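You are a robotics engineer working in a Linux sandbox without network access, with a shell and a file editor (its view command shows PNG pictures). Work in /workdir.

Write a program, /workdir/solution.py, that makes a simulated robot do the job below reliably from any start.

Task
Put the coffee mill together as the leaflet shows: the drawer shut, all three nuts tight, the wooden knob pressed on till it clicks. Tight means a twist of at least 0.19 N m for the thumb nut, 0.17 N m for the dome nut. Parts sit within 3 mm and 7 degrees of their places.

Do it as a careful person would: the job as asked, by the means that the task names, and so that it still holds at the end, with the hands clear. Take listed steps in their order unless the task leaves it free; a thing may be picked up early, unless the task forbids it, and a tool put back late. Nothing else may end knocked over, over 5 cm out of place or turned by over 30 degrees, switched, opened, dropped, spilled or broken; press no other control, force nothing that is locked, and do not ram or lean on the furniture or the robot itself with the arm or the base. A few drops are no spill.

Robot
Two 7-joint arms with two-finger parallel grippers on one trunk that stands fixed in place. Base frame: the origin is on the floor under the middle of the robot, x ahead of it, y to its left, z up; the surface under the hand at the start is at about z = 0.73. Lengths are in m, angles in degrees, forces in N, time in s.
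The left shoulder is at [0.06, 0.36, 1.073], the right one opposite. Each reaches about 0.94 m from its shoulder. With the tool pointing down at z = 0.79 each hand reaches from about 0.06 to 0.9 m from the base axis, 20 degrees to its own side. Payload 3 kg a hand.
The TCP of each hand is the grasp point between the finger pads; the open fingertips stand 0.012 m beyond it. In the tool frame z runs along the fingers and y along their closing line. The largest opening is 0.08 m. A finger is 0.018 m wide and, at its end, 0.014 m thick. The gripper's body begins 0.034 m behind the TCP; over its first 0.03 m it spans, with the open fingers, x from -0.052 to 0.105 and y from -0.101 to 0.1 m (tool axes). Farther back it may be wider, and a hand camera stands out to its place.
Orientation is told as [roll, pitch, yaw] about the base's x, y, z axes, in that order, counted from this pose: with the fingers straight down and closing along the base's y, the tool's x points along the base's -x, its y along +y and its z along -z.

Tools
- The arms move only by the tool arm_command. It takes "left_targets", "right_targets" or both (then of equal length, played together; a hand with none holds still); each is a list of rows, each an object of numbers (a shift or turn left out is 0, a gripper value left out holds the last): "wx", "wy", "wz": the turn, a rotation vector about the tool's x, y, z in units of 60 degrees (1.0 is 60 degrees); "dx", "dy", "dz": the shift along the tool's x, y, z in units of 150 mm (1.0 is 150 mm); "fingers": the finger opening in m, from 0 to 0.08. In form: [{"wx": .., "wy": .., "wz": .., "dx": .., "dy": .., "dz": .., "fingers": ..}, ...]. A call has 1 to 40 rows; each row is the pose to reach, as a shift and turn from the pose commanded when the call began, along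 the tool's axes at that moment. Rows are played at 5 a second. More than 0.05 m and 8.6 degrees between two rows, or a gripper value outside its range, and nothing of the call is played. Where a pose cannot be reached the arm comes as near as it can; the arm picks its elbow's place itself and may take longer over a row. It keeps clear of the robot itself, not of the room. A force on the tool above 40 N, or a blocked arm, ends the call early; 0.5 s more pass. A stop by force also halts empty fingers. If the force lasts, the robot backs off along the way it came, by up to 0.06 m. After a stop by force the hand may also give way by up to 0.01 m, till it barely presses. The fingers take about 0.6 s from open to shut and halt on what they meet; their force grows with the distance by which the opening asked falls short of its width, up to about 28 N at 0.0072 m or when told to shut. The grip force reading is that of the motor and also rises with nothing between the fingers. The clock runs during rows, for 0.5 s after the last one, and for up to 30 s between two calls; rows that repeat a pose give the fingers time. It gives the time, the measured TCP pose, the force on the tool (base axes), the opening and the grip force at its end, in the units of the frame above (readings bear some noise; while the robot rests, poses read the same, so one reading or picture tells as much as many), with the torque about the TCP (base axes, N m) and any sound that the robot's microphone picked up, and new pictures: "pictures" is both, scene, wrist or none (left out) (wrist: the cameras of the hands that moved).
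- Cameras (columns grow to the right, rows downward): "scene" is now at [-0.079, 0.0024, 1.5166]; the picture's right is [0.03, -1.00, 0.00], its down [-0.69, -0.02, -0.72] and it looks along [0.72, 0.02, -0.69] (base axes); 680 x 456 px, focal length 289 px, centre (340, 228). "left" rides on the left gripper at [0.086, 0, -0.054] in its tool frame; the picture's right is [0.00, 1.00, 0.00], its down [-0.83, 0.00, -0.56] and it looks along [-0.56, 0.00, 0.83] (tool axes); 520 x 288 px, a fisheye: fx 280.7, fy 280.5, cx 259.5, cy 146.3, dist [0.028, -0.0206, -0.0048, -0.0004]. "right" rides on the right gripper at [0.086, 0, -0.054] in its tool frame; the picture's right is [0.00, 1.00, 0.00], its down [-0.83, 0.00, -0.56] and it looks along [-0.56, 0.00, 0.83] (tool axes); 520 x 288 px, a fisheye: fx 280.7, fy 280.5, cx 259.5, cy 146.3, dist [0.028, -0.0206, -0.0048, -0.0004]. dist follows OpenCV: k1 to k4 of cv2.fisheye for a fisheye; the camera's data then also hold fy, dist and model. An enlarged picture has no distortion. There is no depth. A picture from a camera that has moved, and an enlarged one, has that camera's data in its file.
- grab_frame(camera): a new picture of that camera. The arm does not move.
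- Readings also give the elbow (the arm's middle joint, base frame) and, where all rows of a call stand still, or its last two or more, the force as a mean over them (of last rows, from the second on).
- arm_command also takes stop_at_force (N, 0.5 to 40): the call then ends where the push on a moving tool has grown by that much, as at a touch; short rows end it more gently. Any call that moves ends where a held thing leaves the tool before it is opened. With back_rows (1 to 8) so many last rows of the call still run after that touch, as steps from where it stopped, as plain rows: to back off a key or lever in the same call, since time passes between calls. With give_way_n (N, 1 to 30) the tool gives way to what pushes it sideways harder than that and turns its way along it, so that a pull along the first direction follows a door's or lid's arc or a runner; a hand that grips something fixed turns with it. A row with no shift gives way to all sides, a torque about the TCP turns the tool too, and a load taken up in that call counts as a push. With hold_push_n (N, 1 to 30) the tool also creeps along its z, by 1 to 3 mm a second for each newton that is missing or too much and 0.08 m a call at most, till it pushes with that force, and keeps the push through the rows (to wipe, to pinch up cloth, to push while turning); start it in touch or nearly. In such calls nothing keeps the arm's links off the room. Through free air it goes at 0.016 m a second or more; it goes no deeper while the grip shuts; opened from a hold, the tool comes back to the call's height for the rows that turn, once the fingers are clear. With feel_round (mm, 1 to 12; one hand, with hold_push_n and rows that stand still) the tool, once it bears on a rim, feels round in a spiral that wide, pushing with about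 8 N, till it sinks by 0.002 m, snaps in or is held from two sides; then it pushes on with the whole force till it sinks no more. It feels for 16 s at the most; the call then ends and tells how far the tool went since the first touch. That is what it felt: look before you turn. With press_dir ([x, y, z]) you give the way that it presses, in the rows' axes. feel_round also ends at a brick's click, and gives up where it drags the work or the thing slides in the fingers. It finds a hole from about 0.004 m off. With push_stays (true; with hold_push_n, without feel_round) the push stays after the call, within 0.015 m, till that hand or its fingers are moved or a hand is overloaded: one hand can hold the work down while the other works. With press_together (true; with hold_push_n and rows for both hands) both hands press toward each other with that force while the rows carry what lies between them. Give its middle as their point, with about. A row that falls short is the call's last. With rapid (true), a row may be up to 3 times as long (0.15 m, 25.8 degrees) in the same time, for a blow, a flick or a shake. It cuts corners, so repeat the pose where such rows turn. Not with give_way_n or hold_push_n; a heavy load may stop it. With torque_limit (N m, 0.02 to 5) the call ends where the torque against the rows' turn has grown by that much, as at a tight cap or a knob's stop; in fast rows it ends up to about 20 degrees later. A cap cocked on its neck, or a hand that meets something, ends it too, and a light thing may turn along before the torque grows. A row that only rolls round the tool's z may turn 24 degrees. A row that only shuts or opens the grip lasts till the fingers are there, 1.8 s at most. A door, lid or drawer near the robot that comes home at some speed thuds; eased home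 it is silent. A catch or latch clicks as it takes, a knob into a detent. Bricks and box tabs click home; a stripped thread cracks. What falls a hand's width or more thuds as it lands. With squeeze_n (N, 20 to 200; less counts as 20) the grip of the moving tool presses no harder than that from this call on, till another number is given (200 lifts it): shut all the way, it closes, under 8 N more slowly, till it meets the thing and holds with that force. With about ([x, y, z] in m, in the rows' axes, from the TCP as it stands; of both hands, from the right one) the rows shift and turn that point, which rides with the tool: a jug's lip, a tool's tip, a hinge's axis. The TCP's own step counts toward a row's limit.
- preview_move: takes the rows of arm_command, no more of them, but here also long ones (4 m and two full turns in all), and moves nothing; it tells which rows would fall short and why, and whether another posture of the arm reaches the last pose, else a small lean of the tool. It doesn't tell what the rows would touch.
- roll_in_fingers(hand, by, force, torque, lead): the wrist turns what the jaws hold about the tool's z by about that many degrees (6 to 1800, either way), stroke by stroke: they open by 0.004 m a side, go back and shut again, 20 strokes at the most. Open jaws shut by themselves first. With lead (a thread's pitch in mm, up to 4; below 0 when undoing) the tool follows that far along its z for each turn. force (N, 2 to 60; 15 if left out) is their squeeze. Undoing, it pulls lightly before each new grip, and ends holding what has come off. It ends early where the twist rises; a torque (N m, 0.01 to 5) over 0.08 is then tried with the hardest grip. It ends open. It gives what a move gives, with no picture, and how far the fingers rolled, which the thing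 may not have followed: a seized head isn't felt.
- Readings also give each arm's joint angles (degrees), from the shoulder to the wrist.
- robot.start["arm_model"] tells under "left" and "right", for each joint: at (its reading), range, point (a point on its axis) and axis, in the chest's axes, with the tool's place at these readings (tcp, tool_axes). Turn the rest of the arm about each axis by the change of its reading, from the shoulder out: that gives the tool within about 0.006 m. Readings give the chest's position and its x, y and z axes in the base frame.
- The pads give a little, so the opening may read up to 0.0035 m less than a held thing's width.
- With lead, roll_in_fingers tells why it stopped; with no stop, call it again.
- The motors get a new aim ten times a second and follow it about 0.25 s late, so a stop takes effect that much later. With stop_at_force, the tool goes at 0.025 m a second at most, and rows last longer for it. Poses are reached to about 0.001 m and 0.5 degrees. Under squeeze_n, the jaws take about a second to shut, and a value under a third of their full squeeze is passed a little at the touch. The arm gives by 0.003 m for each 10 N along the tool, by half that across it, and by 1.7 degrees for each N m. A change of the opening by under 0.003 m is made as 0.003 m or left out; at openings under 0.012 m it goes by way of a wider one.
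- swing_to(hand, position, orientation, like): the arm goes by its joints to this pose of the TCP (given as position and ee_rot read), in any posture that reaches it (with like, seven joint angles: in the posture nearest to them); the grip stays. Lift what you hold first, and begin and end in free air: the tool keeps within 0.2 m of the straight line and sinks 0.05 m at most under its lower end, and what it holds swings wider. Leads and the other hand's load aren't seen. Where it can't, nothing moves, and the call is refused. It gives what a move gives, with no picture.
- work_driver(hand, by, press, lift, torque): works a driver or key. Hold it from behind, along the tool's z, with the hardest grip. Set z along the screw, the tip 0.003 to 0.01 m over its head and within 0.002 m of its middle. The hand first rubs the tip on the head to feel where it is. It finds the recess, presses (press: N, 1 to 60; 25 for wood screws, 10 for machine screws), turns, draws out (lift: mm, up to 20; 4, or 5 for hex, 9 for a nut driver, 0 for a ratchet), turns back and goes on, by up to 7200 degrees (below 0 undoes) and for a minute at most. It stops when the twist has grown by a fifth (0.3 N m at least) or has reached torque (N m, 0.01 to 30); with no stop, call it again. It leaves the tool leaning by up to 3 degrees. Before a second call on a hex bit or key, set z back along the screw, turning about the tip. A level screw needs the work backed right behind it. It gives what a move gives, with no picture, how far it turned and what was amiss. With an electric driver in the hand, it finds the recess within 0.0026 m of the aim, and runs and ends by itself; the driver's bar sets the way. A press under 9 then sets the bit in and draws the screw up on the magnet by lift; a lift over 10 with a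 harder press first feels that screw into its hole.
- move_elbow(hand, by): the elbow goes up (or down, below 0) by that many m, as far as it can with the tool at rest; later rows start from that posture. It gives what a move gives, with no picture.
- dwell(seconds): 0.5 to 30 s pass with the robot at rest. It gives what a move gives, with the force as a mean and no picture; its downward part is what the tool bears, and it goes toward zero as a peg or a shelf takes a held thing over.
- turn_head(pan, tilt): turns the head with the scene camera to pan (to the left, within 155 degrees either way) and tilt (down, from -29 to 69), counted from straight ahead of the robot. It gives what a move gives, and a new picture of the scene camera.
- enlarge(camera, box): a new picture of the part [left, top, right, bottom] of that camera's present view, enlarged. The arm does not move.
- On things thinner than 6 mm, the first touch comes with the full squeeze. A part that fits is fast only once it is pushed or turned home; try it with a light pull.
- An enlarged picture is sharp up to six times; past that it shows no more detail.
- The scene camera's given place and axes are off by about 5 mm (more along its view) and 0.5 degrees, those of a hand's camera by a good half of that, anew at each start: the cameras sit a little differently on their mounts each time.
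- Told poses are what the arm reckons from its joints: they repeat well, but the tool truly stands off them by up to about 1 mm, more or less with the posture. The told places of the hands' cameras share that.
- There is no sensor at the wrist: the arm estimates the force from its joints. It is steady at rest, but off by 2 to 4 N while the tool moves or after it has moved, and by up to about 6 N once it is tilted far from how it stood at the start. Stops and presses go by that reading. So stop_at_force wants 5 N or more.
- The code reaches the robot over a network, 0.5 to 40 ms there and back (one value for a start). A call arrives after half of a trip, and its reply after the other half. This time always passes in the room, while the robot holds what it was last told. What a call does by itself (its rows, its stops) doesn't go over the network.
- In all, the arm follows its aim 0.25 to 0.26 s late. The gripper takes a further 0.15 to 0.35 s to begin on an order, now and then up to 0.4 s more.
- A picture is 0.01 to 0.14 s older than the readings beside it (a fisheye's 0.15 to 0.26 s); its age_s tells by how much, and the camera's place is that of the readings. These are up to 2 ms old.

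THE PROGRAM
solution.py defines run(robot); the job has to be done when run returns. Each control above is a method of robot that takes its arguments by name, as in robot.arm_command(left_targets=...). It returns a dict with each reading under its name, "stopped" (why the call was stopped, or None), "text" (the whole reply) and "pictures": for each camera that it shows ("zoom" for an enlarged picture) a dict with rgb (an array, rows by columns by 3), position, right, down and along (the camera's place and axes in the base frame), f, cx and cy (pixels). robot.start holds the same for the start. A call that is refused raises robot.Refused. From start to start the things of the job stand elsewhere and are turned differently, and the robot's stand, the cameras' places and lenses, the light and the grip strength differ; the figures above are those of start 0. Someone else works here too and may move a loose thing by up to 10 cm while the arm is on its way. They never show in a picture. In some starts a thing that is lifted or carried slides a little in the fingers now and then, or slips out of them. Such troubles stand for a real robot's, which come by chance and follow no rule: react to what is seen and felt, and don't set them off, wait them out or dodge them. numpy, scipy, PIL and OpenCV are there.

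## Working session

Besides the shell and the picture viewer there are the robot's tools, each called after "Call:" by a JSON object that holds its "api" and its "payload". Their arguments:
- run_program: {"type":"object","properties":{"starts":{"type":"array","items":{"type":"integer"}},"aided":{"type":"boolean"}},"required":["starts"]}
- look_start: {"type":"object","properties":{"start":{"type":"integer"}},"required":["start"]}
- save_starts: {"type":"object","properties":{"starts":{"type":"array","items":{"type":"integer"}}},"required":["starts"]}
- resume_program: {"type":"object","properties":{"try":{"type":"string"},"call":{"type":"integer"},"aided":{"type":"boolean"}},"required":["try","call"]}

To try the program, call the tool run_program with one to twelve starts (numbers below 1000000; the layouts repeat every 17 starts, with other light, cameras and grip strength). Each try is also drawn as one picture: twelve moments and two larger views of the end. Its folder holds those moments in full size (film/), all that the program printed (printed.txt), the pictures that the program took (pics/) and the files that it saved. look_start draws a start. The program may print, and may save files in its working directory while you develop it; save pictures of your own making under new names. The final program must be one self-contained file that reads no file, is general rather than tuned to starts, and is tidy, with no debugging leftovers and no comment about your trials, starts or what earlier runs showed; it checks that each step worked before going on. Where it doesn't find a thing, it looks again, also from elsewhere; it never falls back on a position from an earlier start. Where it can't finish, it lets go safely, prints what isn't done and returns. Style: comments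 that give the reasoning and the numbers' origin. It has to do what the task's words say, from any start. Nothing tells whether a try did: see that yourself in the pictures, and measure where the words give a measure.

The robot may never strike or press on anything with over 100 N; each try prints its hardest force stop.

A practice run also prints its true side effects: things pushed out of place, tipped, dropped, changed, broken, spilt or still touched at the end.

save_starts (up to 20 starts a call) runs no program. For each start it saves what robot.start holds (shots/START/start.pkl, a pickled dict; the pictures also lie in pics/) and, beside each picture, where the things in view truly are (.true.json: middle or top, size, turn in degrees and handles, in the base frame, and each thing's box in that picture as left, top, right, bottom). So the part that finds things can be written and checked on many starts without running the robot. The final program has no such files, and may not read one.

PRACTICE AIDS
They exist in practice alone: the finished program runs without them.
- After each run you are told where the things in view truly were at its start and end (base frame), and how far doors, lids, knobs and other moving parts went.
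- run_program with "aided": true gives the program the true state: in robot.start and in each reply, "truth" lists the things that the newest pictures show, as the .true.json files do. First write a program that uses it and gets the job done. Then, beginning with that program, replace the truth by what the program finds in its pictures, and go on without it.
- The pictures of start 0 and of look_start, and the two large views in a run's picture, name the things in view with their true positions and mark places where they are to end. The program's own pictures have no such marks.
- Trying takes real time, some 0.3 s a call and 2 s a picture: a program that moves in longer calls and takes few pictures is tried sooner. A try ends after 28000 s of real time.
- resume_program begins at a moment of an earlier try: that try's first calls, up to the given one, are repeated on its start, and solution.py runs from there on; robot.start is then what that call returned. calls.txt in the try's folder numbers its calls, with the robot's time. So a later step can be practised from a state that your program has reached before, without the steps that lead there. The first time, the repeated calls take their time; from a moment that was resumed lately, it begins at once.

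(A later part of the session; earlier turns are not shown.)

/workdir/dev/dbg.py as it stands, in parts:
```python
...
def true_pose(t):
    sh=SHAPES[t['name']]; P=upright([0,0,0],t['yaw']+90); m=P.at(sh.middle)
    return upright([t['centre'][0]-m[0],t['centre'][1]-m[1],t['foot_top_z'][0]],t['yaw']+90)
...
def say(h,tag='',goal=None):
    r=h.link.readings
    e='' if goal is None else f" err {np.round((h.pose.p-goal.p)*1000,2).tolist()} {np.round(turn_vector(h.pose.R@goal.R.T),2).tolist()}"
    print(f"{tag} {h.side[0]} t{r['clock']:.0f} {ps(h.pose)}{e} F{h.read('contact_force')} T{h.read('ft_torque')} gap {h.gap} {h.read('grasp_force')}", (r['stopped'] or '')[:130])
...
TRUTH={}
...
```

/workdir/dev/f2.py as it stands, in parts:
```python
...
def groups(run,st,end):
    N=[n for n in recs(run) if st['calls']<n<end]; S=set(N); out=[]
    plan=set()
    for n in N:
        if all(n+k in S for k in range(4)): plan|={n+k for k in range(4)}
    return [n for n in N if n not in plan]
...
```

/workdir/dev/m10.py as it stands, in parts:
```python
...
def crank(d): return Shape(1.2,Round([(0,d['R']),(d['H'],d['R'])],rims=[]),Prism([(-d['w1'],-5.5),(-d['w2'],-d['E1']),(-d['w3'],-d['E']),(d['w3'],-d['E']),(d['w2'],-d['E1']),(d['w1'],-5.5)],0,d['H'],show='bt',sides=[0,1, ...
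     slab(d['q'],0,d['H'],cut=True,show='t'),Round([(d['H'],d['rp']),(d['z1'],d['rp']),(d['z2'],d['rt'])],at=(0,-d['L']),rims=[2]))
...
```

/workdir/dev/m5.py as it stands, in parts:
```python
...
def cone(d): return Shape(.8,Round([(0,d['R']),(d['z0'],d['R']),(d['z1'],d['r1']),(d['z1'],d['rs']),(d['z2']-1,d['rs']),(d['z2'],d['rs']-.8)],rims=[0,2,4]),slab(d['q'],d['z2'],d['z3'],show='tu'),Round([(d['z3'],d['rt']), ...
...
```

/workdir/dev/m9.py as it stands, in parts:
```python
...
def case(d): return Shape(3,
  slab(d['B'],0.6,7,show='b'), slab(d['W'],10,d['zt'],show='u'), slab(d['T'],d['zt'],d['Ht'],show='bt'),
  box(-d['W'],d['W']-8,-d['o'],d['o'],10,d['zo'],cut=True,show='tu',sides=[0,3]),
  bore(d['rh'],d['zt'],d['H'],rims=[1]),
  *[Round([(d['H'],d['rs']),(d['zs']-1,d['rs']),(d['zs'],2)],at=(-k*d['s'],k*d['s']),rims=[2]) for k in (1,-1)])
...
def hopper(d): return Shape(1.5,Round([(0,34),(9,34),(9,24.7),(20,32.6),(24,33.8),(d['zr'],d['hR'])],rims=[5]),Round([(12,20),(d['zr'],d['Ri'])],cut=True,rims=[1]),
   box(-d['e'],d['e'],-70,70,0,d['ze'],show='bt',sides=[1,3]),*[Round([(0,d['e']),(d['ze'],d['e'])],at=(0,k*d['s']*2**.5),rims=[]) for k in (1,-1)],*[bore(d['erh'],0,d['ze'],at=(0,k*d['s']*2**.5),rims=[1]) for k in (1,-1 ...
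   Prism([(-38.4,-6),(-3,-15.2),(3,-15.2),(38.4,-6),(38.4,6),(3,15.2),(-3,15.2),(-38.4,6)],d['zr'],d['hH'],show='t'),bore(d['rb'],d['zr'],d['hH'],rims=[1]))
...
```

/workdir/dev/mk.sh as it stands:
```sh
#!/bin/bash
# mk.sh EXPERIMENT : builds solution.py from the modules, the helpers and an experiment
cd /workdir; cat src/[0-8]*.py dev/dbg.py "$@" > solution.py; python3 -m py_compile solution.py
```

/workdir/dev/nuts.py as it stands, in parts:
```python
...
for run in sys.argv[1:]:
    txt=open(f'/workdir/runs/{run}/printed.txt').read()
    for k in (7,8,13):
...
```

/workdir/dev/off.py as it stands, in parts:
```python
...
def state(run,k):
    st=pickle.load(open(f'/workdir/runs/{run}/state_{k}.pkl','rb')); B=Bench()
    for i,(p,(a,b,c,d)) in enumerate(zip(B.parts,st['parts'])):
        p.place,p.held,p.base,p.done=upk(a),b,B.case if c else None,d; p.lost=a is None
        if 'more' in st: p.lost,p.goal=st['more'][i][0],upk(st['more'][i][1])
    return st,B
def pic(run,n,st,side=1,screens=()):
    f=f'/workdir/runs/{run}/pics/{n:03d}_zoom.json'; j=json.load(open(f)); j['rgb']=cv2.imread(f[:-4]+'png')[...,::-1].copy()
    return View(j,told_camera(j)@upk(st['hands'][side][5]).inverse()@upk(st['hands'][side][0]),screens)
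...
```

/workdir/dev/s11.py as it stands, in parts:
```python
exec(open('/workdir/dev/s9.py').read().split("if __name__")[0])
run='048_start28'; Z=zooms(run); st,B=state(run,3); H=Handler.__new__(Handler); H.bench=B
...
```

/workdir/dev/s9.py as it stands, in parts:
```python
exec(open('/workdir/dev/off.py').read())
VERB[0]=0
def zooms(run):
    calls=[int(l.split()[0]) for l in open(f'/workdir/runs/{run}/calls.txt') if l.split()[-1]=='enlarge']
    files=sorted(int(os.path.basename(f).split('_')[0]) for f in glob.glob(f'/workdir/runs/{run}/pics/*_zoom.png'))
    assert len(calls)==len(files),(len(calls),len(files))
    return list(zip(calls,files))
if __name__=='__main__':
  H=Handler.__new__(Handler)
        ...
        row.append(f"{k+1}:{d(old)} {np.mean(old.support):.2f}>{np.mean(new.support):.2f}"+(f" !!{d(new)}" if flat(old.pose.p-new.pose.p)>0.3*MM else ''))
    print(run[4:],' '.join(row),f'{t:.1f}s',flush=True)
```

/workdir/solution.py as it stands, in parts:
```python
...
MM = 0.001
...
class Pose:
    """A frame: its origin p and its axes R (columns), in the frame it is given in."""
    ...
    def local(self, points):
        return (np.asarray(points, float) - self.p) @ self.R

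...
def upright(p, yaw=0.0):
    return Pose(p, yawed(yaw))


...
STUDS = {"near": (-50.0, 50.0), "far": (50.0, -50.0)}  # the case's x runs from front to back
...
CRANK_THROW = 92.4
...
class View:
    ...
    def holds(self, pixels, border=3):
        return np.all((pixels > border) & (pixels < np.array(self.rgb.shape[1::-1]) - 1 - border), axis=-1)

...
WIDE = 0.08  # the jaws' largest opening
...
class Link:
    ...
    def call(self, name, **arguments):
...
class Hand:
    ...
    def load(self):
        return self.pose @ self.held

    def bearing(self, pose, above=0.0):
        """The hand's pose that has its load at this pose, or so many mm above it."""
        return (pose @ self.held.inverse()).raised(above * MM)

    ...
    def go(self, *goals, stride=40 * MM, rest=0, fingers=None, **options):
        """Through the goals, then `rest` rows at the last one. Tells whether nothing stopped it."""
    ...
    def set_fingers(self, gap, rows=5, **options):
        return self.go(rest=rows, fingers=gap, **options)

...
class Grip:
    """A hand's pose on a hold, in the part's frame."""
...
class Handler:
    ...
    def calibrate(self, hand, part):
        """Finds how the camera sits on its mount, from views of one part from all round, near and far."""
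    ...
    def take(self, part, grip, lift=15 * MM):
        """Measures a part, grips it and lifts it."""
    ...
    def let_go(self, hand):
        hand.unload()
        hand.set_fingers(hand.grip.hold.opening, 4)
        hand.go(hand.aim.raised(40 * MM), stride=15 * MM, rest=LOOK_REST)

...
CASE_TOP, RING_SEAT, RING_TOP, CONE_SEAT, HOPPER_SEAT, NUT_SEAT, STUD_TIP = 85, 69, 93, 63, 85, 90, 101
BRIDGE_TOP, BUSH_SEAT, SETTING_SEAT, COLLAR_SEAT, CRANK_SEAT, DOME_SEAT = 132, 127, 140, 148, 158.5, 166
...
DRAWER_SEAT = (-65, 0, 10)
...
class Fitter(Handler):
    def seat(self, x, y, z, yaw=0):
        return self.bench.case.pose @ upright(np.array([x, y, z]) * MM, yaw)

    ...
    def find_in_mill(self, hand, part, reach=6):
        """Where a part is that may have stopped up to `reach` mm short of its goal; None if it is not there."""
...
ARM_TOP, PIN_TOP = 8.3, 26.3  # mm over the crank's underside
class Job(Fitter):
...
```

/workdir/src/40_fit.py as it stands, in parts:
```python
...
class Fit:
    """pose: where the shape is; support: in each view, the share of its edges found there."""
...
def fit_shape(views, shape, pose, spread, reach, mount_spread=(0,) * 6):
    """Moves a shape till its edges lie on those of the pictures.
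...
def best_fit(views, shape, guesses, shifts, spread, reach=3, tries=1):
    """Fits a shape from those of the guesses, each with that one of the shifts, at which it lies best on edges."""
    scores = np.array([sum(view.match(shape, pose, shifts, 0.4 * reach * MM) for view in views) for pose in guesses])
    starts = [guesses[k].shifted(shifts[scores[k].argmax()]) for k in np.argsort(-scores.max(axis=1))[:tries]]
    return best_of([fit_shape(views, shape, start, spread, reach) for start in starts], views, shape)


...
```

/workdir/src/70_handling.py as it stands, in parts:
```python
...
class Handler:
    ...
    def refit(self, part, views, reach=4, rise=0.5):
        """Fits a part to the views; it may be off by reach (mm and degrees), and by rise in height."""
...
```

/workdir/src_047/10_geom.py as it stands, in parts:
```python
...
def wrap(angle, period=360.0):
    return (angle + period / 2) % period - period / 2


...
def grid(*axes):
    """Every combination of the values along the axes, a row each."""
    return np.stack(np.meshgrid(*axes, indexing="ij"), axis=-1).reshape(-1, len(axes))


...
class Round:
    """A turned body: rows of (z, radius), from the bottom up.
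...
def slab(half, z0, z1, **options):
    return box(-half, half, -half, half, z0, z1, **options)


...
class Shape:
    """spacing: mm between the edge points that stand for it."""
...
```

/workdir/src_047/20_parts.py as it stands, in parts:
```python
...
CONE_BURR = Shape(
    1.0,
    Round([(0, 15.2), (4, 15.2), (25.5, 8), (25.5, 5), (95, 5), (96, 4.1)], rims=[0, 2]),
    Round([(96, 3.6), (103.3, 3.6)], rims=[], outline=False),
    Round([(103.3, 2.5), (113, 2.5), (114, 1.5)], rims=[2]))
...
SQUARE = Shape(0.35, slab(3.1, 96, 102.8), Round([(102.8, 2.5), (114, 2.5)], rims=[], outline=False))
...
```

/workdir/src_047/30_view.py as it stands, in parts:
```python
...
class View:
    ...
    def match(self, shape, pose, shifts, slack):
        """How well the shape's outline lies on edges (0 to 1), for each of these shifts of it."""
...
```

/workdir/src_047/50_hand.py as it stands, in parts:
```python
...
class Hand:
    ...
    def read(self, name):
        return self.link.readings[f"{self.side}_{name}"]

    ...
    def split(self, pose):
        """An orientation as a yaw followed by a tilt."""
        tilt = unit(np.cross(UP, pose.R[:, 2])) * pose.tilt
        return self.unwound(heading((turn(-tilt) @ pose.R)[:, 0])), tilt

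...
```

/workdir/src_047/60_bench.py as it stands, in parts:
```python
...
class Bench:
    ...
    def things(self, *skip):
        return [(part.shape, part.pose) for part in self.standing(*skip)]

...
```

```bash
cd /workdir; cp solution.py final_049.py; cat > dev/x22.py <<'EOF'
def adopt(robot):
    robot.start=dict(robot.start); pics={}
    for s in('left','right'):
        r=robot.grab_frame(camera=s); pics[s]=r['pictures'][s]
    robot.start['pictures']=pics
    J=Job(robot); r=J.link.call('grab_frame',camera='scene'); B=J.bench
    T={t['name']:t for t in r['truth']}; B.case.pose=true_pose(T['mill case']); B.case.lost=False
    P=lambda x,y,z,yaw=0: upright(np.array([x,y,z])*MM,yaw)
    for p,at in ((B.drawer,P(*DRAWER_SEAT)),(B.ring_burr,P(0,0,RING_SEAT)),(B.cone_burr,P(0,0,CONE_SEAT)),(B.hopper,P(0,0,HOPPER_SEAT,225)),(B.thumb_nuts[0],P(*STUDS['near'],NUT_SEAT)),(B.thumb_nuts[1],P(*STUDS['far'],NUT_SEAT)),(B.bush,P(0,-1,BUSH_SEAT)),(B.setting_ring,P(0,-2,SETTING_SEAT)),(B.collar,P(0,-2,COLLAR_SEAT)),(B.crank,P(0,-2,CRANK_SEAT)),(B.dome_nut,P(0,-2,DOME_SEAT)),(B.knob,P(0,-CRANK_THROW-2,CRANK_SEAT+ARM_TOP-2))):
        p.base,p.place,p.goal,p.lost,p.done=B.case,at,at,False,True
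    return J
def run(robot):
    KEEP[0]=0; VERB[0]=0
    J=adopt(robot); B=J.bench; h=J.right; knob=B.knob
    h.set_fingers(WIDE); J.calibrate(h,B.case)
    def report(tag):
        out=[]
        for p in (B.dome_nut,knob):
            pose=J.find_in_mill(h,p,3)
            if pose: p.pose=pose; out.append(f'{p.name} {np.round(p.place.p*1000,1).tolist()}')
        J.link.call('grab_frame',camera='scene')
        c=true_pose(TRUTH['mill case'][0])
        print(tag,out,[(n[:5],np.round(c.local(TRUTH[n][0]['centre'])*1000).astype(int).tolist(),TRUTH[n][0]['tilt']) for n in('ring burr','cone burr','copper hopper','brass bush','dome nut','wooden knob')],np.round(B.case.pose.p*1000,1))
    report('before')
    for dy,dz in (0,0),(1,1),(2,0),(1,3):
        knob.pose=upright(knob.pose.p,B.case.pose.yaw+90)
        J.take(knob,Grip(h,knob.holds[0],Pose(knob.holds[0].point)),lift=0)
        home=J.seat(0,dy-CRANK_THROW,CRANK_SEAT+ARM_TOP+dz)
        h.go(h.bearing(upright(home.p,h.load.yaw)),stride=1*MM,rest=4); say(h,'  moved')
        J.let_go(h); knob.pose=upright(J.seat(0,-CRANK_THROW-1,CRANK_SEAT+ARM_TOP-1).p); knob.goal=knob.place
        report(f'after {dy} {dz}')
        if dy==0: J.link.call('dwell',seconds=30); J.link.call('dwell',seconds=30); report('later')
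EOF
dev/mk.sh dev/x22.py
```

```text
(no output)
```

Call:
{"api": "resume_program", "payload": {"try": "049_start103", "call": 1209, "aided": true}}

```text
start 103: the program ran to its end; ended at 2568 s after 158 calls; force stops 0; side effects: none; picture: runs/050_start103/film.png
truly, at the start (base frame, m): mill case middle [0.773, -0.036, 0.78], turned -112.0 degrees; mill drawer middle [0.639, 0.166, 0.753], turned -93.0 degrees; ring burr middle [0.59, -0.078, 0.742], turned -87.0 degrees; cone burr middle [0.586, -0.162, 0.787], turned -127.0 degrees; copper hopper middle [0.811, 0.217, 0.753], turned -69.0 degrees; brass bush middle [0.701, -0.209, 0.736], turned -74.0 degrees; setting ring middle [0.701, -0.264, 0.734], turned -90.0 degrees; steel collar middle [0.743, -0.332, 0.735], turned -84.0 degrees; crank middle [0.777, -0.215, 0.743], turned -65.0 degrees; thumb nut middle [0.62, 0.338, 0.741], turned -103.0 degrees; thumb nut middle [0.636, 0.284, 0.741], turned -59.0 degrees; dome nut middle [0.911, -0.352, 0.741], turned -126.0 degrees; wooden knob middle [0.878, -0.272, 0.75], turned -129.0 degrees; black plug middle [0.778, 0.486, 0.736], turned -90.0 degrees; black lead middle [0.656, 0.534, 0.732]
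truly, at the end (base frame, m): mill case middle [0.658, 0.087, 0.78], turned -83.0 degrees; mill drawer middle [0.637, 0.084, 0.763], turned -83.0 degrees; ring burr middle [0.658, 0.087, 0.811], turned -97.0 degrees; cone burr middle [0.659, 0.085, 0.85], turned -89.0 degrees; copper hopper middle [0.659, 0.086, 0.838], turned 142.0 degrees; brass bush middle [0.659, 0.085, 0.864], turned -84.0 degrees; setting ring middle [0.659, 0.084, 0.874], turned -66.0 degrees; steel collar middle [0.659, 0.084, 0.883], turned -73.0 degrees; crank middle [0.664, 0.039, 0.9], turned -83.0 degrees; thumb nut middle [0.714, 0.043, 0.831], turned 94.0 degrees; thumb nut middle [0.603, 0.13, 0.831], turned -45.0 degrees; dome nut middle [0.659, 0.083, 0.908], turned 128.0 degrees; wooden knob middle [0.67, -0.009, 0.913], turned -54.0 degrees; black lead middle [0.656, 0.534, 0.732]; leaflet middle [1.045, 0.027, 0.863], turned -99.0 degrees; black plug middle [0.778, 0.486, 0.736], turned -90.0 degrees
before ['dome nut [0.3, -4.1, 167.4]', 'wooden knob [1.6, -96.3, 164.2]'] [('ring ', [0, 0, 81], 0), ('cone ', [1, -2, 120], 2), ('coppe', [1, -1, 108], 0), ('brass', [1, -2, 134], 2), ('dome ', [1, -4, 178], 2), ('woode', [2, -96, 183], 2)] [658.7  86.1 730. ]
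  take wooden knob right t2333 (672.83,-9.12,924.16 r[0.0, 0.0, 97.48])
  taken gap 0.0264 28.9
  moved r t2354 (671.30,-5.50,927.60 r[-0.2, 0.1, 97.4]) F[0.8, -0.7, -2.5] T[0.31, -0.02, 0.0] gap 0.0264 29.3 
after 0 0 ['dome nut [0.1, -4.0, 167.5]', 'wooden knob [0.4, -96.3, 164.1]'] [('ring ', [0, 0, 81], 0), ('cone ', [1, -2, 120], 2), ('coppe', [1, -1, 108], 0), ('brass', [1, -2, 134], 2), ('dome ', [1, -4, 178], 2), ('woode', [1, -97, 183], 2)] [659.   86.2 730. ]
later ['dome nut [0.1, -4.0, 167.3]', 'wooden knob [0.4, -96.3, 164.2]'] [('ring ', [0, 0, 81], 0), ('cone ', [1, -2, 120], 2), ('coppe', [1, -1, 108], 0), ('brass', [1, -2, 134], 2), ('dome ', [1, -4, 178], 2), ('woode', [1, -97, 183], 2)] [658.8  86.5 729.9]
  take wooden knob right t2452 (671.75,-8.92,924.15 r[0.0, 0.0, 97.49])
  taken gap 0.0264 29.0
  moved r t2473 (671.10,-4.20,928.50 r[-0.1, 0.2, 97.5]) F[0.7, -0.4, -2.7] T[-0.03, 0.14, -0.05] gap 0.0264 29.5 
after 1 1 ['dome nut [0.0, -4.1, 167.6]', 'wooden knob [-0.3, -96.2, 164.2]'] [('ring ', [0, 0, 81], 0), ('cone ', [1, -2, 120], 2), ('coppe', [1, -1, 108], 0), ('brass', [1, -2, 134], 2), ('dome ', [1, -4, 178], 2), ('woode', [1, -97, 183], 2)] [658.8  86.4 730. ]
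  take wooden knob right t2493 (671.05,-9.02,924.16 r[0.0, 0.0, 97.5])
  taken gap 0.0264 29.2
  moved r t2510 (671.00,-4.20,928.00 r[-0.2, 0.2, 97.4]) F[0.1, -3.2, 0.0] T[0.07, 0.09, -0.09] gap 0.0264 28.8 
after 2 0 ['dome nut [-0.1, -4.0, 167.4]', 'wooden knob [-0.4, -96.3, 164.2]'] [('ring ', [0, 0, 81], 0), ('cone ', [1, -2, 120], 2), ('coppe', [1, -1, 108], 0), ('brass', [1, -2, 134], 2), ('dome ', [1, -4, 178], 2), ('woode', [1, -97, 183], 2)] [658.6  86.3 730. ]
  take wooden knob right t2530 (670.87,-9.21,924.15 r[0.0, 0.0, 97.51])
  taken gap 0.0261 29.2
  moved r t2546 (670.70,-4.00,929.70 r[-0.3, 0.1, 97.4]) F[-0.2, 0.4, -4.7] T[0.21, -0.03, 0.08] gap 0.0261 29.5 
after 1 3 ['dome nut [0.0, -4.0, 167.4]', 'wooden knob [-0.8, -96.2, 164.3]'] [('ring ', [0, 0, 81], 0), ('cone ', [1, -2, 120], 2), ('coppe', [1, -1, 108], 0), ('brass', [1, -2, 134], 2), ('dome ', [1, -4, 178], 2), ('woode', [0, -97, 183], 2)] [658.8  86.3 729.9]
```

```bash
cd /workdir; cat > dev/s12.py <<'EOF'
exec(open('/workdir/dev/off.py').read())
import re
for run in sorted(glob.glob('/workdir/runs/04[4578]_start*')):
    run=os.path.basename(run)
    try: st,B=state(run,9); st6,B6=state(run,6); st13,B13=state(run,13)
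    except FileNotFoundError: continue
    txt=open(f'/workdir/runs/{run}/printed.txt').read()
    def T(name,seg,k=-1):
        m=re.findall(rf'   T {name} \[([-\d.]+), ([-\d.]+), ([-\d.]+)\] yaw ([-\d.]+)',seg); return np.array(m[k],float) if m else None
    def rel(name,seg):
        c=T('mill case',seg); t=T(name,seg)
        return None if c is None or t is None else np.round(upright([c[0],c[1],0],c[3]).local(t[:3])[:2]*1000,1).tolist()
    s6=txt[txt.find('#6 '):txt.find('#7 ')]
    print(run,'put',np.round(B6.hopper.place.p[:2]*1000,1),rel('copper hopper',s6),'seen@9',np.round(B.hopper.place.p[:2]*1000,1),f'{wrap(B.hopper.place.yaw-45,180):.1f}','end: hopper',rel('copper hopper',txt),'ring',rel('ring burr',txt),'dome',rel('dome nut',txt),'crank13',np.round(B13.crank.place.p[:2]*1000,1))
EOF
OMP_NUM_THREADS=1 python3 dev/s12.py
```

```text
044_start2 put [0.  0.6] [0.0, 1.0] seen@9 [0.4 0.9] 0.1 end: hopper [-0.1, 1.0] ring [0.0, 0.0] dome [0.1, -1.0] crank13 [ 0.2 -0.1]
044_start4 put [0.  0.6] [0.0, 0.0] seen@9 [ 0.4 -0.2] -0.1 end: hopper [0.0, 0.0] ring [-0.1, 1.0] dome [0.1, -2.0] crank13 [ 0.4 -1.9]
044_start7 put [0.  0.6] [-1.0, 1.0] seen@9 [-0.1  0.4] -0.1 end: hopper [-1.0, -0.1] ring [-1.0, -0.1] dome [-0.8, -2.1] crank13 [-0.  -0.7]
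044_start9 put [0.  0.6] [0.0, 1.0] seen@9 [0.7 0.5] 0.1 end: hopper [0.9, 1.1] ring [0.0, 0.0] dome [1.2, -1.9] crank13 [ 1.6 -0.3]
047_start17 put [-0.   0.6] [0.0, 1.0] seen@9 [0.2 0.7] 0.1 end: hopper [-0.1, 1.0] ring [-0.1, 1.0] dome [0.0, 0.0] crank13 [ 0.4 -0.3]
047_start22 put [0.  0.6] [0.0, 0.0] seen@9 [0.1 0.7] -0.2 end: hopper [-1.0, -0.1] ring [0.0, 0.0] dome [-0.8, -2.1] crank13 [-0.1 -0.7]
047_start23 put [0.  0.6] [0.0, 1.0] seen@9 [0.3 0.7] 0.1 end: hopper [0.0, 0.0] ring [1.0, 0.2] dome [0.4, -2.0] crank13 [ 0.1 -0.9]
047_start27 put [-0.   0.6] [1.0, 1.0] seen@9 [ 1.1 -0.4] -0.0 end: hopper [1.1, -0.9] ring [1.0, 0.1] dome [1.2, -1.9] crank13 [ 1.8 -1.2]
047_start31 put [-0.   0.6] [-1.0, 0.0] seen@9 [-0.5  0.3] -0.1 end: hopper [-0.9, -0.5] ring [-0.9, -0.5] dome [0.0, 0.0] crank13 [0.3 0. ]
047_start33 put [0.  0.6] [0.0, 1.0] seen@9 [0.3 0.1] 0.1 end: hopper [-0.1, 1.0] ring [0.0, 0.0] dome [0.1, -1.0] crank13 [ 0.1 -1. ]
047_start8 put [0.  0.6] [0.0, 1.0] seen@9 [0.3 0.5] -0.0 end: hopper [-0.1, 1.0] ring [-0.1, 1.0] dome [-0.9, -1.1] crank13 [ 0.5 -0.2]
048_start19 put [0.  0.6] [0.0, 1.0] seen@9 [-0.1  0.8] 0.1 end: hopper [-0.2, 1.0] ring [-0.2, 1.0] dome [0.0, 0.0] crank13 [-0.1  0.4]
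048_start20 put [-0.   0.6] [-0.0, 1.0] seen@9 [-0.1  0.3] -0.2 end: hopper [-1.0, -0.2] ring [0.2, -1.0] dome [-0.6, -2.2] crank13 [ 0.1 -0.9]
048_start21 put [0.  0.6] [1.0, -1.0] seen@9 [ 0.8 -0.6] 0.1 end: hopper [0.3, -1.0] ring [0.0, 0.0] dome [0.8, -2.9] crank13 [ 1.1 -2. ]
048_start24 put [0.  0.6] [-1.0, 1.0] seen@9 [-0.5  0. ] -0.0 end: hopper [0.0, 0.0] ring [0.0, 0.0] dome [-0.5, -2.2] crank13 [-0.2 -1.6]
048_start26 put [0.  0.6] [0.0, 0.0] seen@9 [0.4 0.5] 0.0 end: hopper [0.0, 0.0] ring [0.0, 0.0] dome [0.3, -2.0] crank13 [ 1.  -0.3]
048_start28 put [0.  0.6] [0.0, 0.0] seen@9 [-0.   0.6] 0.1 end: hopper [0.4, 1.4] ring [0.4, 1.4] dome [0.0, 0.0] crank13 [-0.1  0.5]
048_start29 put [0.  0.6] [0.0, 1.0] seen@9 [0.6 0.5] 0.1 end: hopper [-0.2, 1.0] ring [0.0, 0.0] dome [0.0, 0.0] crank13 [-0.3  0.8]
048_start30 put [0.  0.6] [0.0, 1.0] seen@9 [ 0.7 -0.5] -0.1 end: hopper [1.0, 0.2] ring [1.0, 0.2] dome [1.4, -1.8] crank13 [ 1.  -1.2]
```

```bash
cd /workdir; cat > dev/s13.py <<'EOF'
exec(open('/workdir/dev/s9.py').read().split("if __name__")[0])
import re
H=Handler.__new__(Handler)
BOTH=Shape(0.35, slab(3.1, 96, 102.8), Round([(102.8, 2.5), (113, 2.5), (114, 1.5)], rims=[2]))
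for run in sys.argv[1:]:
    Z=zooms(run)
    try: st,B=state(run,11)
    except FileNotFoundError: continue
    txt=open(f'/workdir/runs/{run}/printed.txt').read(); seg=txt[txt.find('#12 '):txt.find('#13 ')]
    ns=[n for c,n in Z if c>st['calls']]
    H.bench=B; cone=B.cone_burr
    for off in range(0,9):
        n4=ns[off:off+4]
        wide=[pic(run,n,st,1,B.things(B.case)) for n in n4[::2]]; close=[pic(run,n,st,1,B.things(cone)) for n in n4[1::2]]
        try: H.refit(B.case,wide); break
        except Astray: pass
    else: print(run,'skip'); continue
    seat=lambda x,y,z: B.case.pose.at(np.array([x,y,z])*MM)
    G=[upright(seat(x,y,CONE_SEAT),cone.pose.yaw) for x,y in grid([-3,-1,1,3],[-4,-2,0,2])]; steps=np.arange(-1,1.1,0.5)*MM
    b=best_fit(close,CONE_BURR,G,grid(steps,steps,steps),(2,2,0.5,0,0,0),2,6).pose
    sp=(0.3,0.3,0.5,0,0,20)
    def now(p):
        fits=[fit_shape(close,SQUARE,upright(p,y),sp,0.8) for y in range(0,90,10)]
        return fit_shape(close,SQUARE,max(fits,key=lambda f:sum(f.support)).pose,sp,0.8)
    def wider(p,shape):
        s=np.arange(-1.5,1.6,0.3)*MM
        f=best_fit(close,shape,[upright(p,y) for y in range(0,90,5)],grid(s,s,s[1::2]),(0.5,0.5,0.5,0,0,20),0.8,9)
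        return f
    t=time.process_time(); c=wider(b.p,BOTH); t=time.process_time()-t
    d=lambda f:f"({(f.pose.p-c.pose.p)[0]*1000:.1f},{(f.pose.p-c.pose.p)[1]*1000:.1f},{(f.pose.p-c.pose.p)[2]*1000:.1f}) y{wrap(f.pose.yaw-c.pose.yaw,90):.0f} {min(f.support):.2f}/{max(f.support):.2f}"
    L=re.findall(r'fit\[\d+\] \? \(([-\d.]+),([-\d.]+),([-\d.]+) r\[[-\d.]+, [-\d.]+, ([-\d.]+)\]',seg)
    x,y,z,yaw=map(float,L[-1]); logged=Fit(upright([x*MM,y*MM,z*MM],yaw),[0],None)
    print(run[4:],'both',f'{min(c.support):.2f}/{max(c.support):.2f}','| logged',d(logged)[:-10],'| now',d(now(b.p)),'| sq',d(wider(b.p,SQUARE)),'| both+1mm',d(wider(b.p+[0.7*MM,-0.7*MM,0],BOTH)),f'{t:.1f}s',flush=True)
EOF
(OMP_NUM_THREADS=1 python3 dev/s13.py 048_start{19,20,21,24,26,28,29,30} > /tmp/a.txt 2>&1 &  OMP_NUM_THREADS=1 python3 dev/s13.py 047_start{17,22,23,27,31,33,8} >/tmp/b.txt 2>&1; wait); cat /tmp/a.txt /tmp/b.txt | cut -c1-250
```

```text
start19 both 0.89/0.94 | logged (0.3,-0.9,-2.3) y-1 | now (-0.1,-0.0,-0.2) y-0 0.82/0.87 | sq (-0.1,-0.0,-0.2) y-1 0.82/0.89 | both+1mm (0.0,-0.0,-0.0) y0 0.89/0.95 0.7s
start20 both 0.90/0.92 | logged (-0.3,0.1,-0.1) y-1 | now (-0.0,-0.1,-0.4) y-1 0.80/0.88 | sq (-0.0,-0.1,-0.4) y-1 0.81/0.89 | both+1mm (0.1,-0.1,0.1) y-5 0.88/0.94 0.7s
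start21 both 0.80/0.84 | logged (-0.3,0.1,-0.4) y2 | now (0.0,-0.3,-0.3) y-1 0.72/0.74 | sq (-0.0,-0.0,-0.0) y0 0.70/0.80 | both+1mm (0.0,-0.0,0.0) y-0 0.83/0.83 0.7s
start24 both 0.89/0.97 | logged (0.3,0.1,-0.4) y1 | now (-0.0,0.2,-0.3) y0 0.81/0.88 | sq (-0.0,0.1,-0.1) y0 0.88/0.88 | both+1mm (0.0,-0.0,-0.0) y-0 0.89/0.97 0.7s
start26 both 0.92/0.93 | logged (0.1,-0.1,-0.4) y-0 | now (-0.1,-0.1,-0.2) y-1 0.84/0.93 | sq (-0.1,0.1,0.2) y0 0.87/0.91 | both+1mm (-0.0,0.0,0.0) y0 0.92/0.93 0.7s
start28 both 0.85/0.90 | logged (0.1,-0.5,-0.2) y2 | now (0.3,-0.8,-1.4) y-4 0.61/0.72 | sq (0.2,-0.1,-0.2) y1 0.57/0.83 | both+1mm (0.0,0.0,0.1) y-2 0.81/0.90 0.7s
start29 both 0.75/0.88 | logged (-0.3,-0.4,-0.1) y4 | now (-0.0,0.0,0.1) y0 0.70/0.85 | sq (-0.1,0.2,0.4) y2 0.74/0.77 | both+1mm (0.1,-0.0,0.1) y-4 0.83/0.84 0.6s
start30 both 0.78/0.86 | logged (-0.5,-0.0,0.3) y-5 | now (0.3,-0.4,0.0) y-7 0.66/0.84 | sq (-0.1,-0.2,0.1) y-10 0.72/0.80 | both+1mm (-0.0,-0.0,-0.0) y-0 0.77/0.87 0.5s
start17 both 0.76/0.84 | logged (0.3,0.1,-0.8) y-0 | now (-0.0,0.0,-0.1) y-0 0.67/0.73 | sq (0.1,-0.4,-0.9) y-2 0.73/0.81 | both+1mm (0.0,-0.0,0.0) y-1 0.82/0.82 0.7s
start22 both 0.74/0.83 | logged (-0.8,0.8,1.2) y7 | now (0.1,-0.3,-1.0) y-1 0.71/0.76 | sq (-0.1,-0.3,-0.9) y5 0.73/0.79 | both+1mm (-0.5,0.7,0.9) y13 0.69/0.81 0.7s
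start23 both 0.76/0.80 | logged (0.0,0.5,0.4) y0 | now (0.0,-0.1,0.3) y-0 0.65/0.73 | sq (0.0,0.0,0.0) y0 0.63/0.76 | both+1mm (-0.0,0.0,0.4) y0 0.78/0.79 0.6s
start27 both 0.75/0.87 | logged (0.6,-1.1,-0.3) y-2 | now (-0.1,0.0,-0.1) y-2 0.67/0.79 | sq (-0.1,0.0,-0.1) y-3 0.79/0.83 | both+1mm (-0.0,0.1,0.1) y-5 0.76/0.88 0.7s
start31 both 0.86/0.91 | logged (-0.5,0.0,-0.1) y1 | now (-0.0,0.1,0.1) y-0 0.84/0.89 | sq (-0.0,0.1,0.1) y-0 0.87/0.89 | both+1mm (0.1,-0.2,0.1) y-8 0.86/0.91 0.6s
start33 both 0.77/0.88 | logged (0.1,1.1,0.8) y5 | now (-0.2,0.4,0.1) y4 0.67/0.86 | sq (0.1,-0.0,-0.3) y1 0.74/0.75 | both+1mm (-0.2,0.3,0.2) y4 0.72/0.91 0.6s
start8 both 0.84/0.94 | logged (0.0,0.1,0.1) y3 | now (-0.0,0.0,-0.0) y1 0.80/0.91 | sq (-0.0,0.0,-0.0) y0 0.81/0.91 | both+1mm (-0.0,0.0,-0.0) y0 0.84/0.94 0.6s
```

```bash
cd /workdir; python3 - <<'EOF'
import glob,re,numpy as np
n=0
for f in sorted(glob.glob('runs/0[2-4]*_start*/printed.txt')):
    txt=open(f).read(); step=-1; last=None; 
    if '#9 ' in txt and '#3 ' in txt: n+=1
    for l in txt.split('\n'):
        m=re.match(r'#(\d+) ',l)
        if m: step=int(m.group(1))
        m=re.match(r'   T mill case \[([-\d.]+), ([-\d.]+), [-\d.]+\] yaw ([-\d.]+)',l)
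        if m:
            p=np.array(list(map(float,m.groups())))
            if last is not None and step>=2 and np.hypot(*(p-last)[:2])>0.022: print(f[5:-12],'step',step,last,'->',p)
            last=p
print(n,'long runs')
EOF
echo; grep -h -A2 "Trying again: the .* was not where" runs/0[3-4]*_start*/printed.txt | grep "^   T" | grep -v case | awk '{print}' | cut -c1-70 | sort -u | wc -l
```

```text
029_start0 step 8 [ 0.653  0.079 -1.   ] -> [  0.657   0.106 -11.   ]
029_start0 step 8 [  0.657   0.106 -11.   ] -> [  0.653   0.141 -38.   ]
030_start1 step 8 [ 0.654  0.081 -1.   ] -> [  0.659   0.122 -28.   ]
032_start15 step 14 [ 0.65  0.04 -1.  ] -> [ 0.628  0.125 21.   ]
032_start15 step 14 [ 0.628  0.125 21.   ] -> [ 0.609 -0.305 13.   ]
033_start4 step 2 [0.652 0.031 0.   ] -> [  0.696   0.047 -17.   ]
046_start8 step 2 [0.65  0.071 0.   ] -> [ 0.696 -0.02  -6.   ]
046_start8 step 2 [ 0.696 -0.02  -6.   ] -> [0.719 0.068 0.   ]
047_start18 step 8 [ 0.651  0.08  -1.   ] -> [  0.648   0.119 -21.   ]
048_start29 step 13 [  0.652   0.05  -10.   ] -> [  0.626   0.102 -12.   ]
048_start29 step 13 [  0.626   0.102 -12.   ] -> [  0.617   0.124 -12.   ]
27 long runs

88
```

```bash
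cd /workdir; ls; ls src dev; cat src/[0-9]*.py > /tmp/cur.py; cmp /tmp/cur.py final_049.py && echo same; wc -l src/*.py
```

```text
__pycache__
dev
final_049.py
pics
runs
shots
solution.py
src
src_047
start0
dev:
M15.pkl
c1.py
c2.py
c3.py
c4.py
common.py
d1.py
d2.py
dbg.py
dims.py
e1.py
e2.py
e3.py
e4.py
e5.py
e6.py
f1.py
f2.py
f3.py
f4.py
joint.py
k1.py
lg.sh
lib0.py
m1.py
m10.py
m2.py
m3.py
m4.py
m5.py
m6.py
m7.py
m8.py
m9.py
mL.npy
mL2.npy
mR.npy
mk.sh
nuts.py
off.py
p1.py
p2.py
p3.py
s1.py
s10.py
s11.py
s12.py
s13.py
s2.py
s3.py
s4.py
s5.py
s6.py
s9.py
sheet.py
t1.py
tw.sh
x1.py
x10.py
x11.py
x12.py
x13.py
x14.py
x15.py
x16.py
x17.py
x18.py
x19.py
x2.py
x20.py
x21.py
x22.py
x3.py
x4.py
x5.py
x6.py
x7.py
x8.py
x9.py

src:
00_head.py
10_geom.py
20_parts.py
30_view.py
40_fit.py
45_find.py
50_hand.py
60_bench.py
70_handling.py
80_mill.py
85_steps.py
90_run.py
same
    18 src/00_head.py
   246 src/10_geom.py
    75 src/20_parts.py
   121 src/30_view.py
   103 src/40_fit.py
   132 src/45_find.py
   232 src/50_hand.py
   319 src/60_bench.py
   290 src/70_handling.py
   216 src/80_mill.py
   352 src/85_steps.py
    19 src/90_run.py
  2123 total
```

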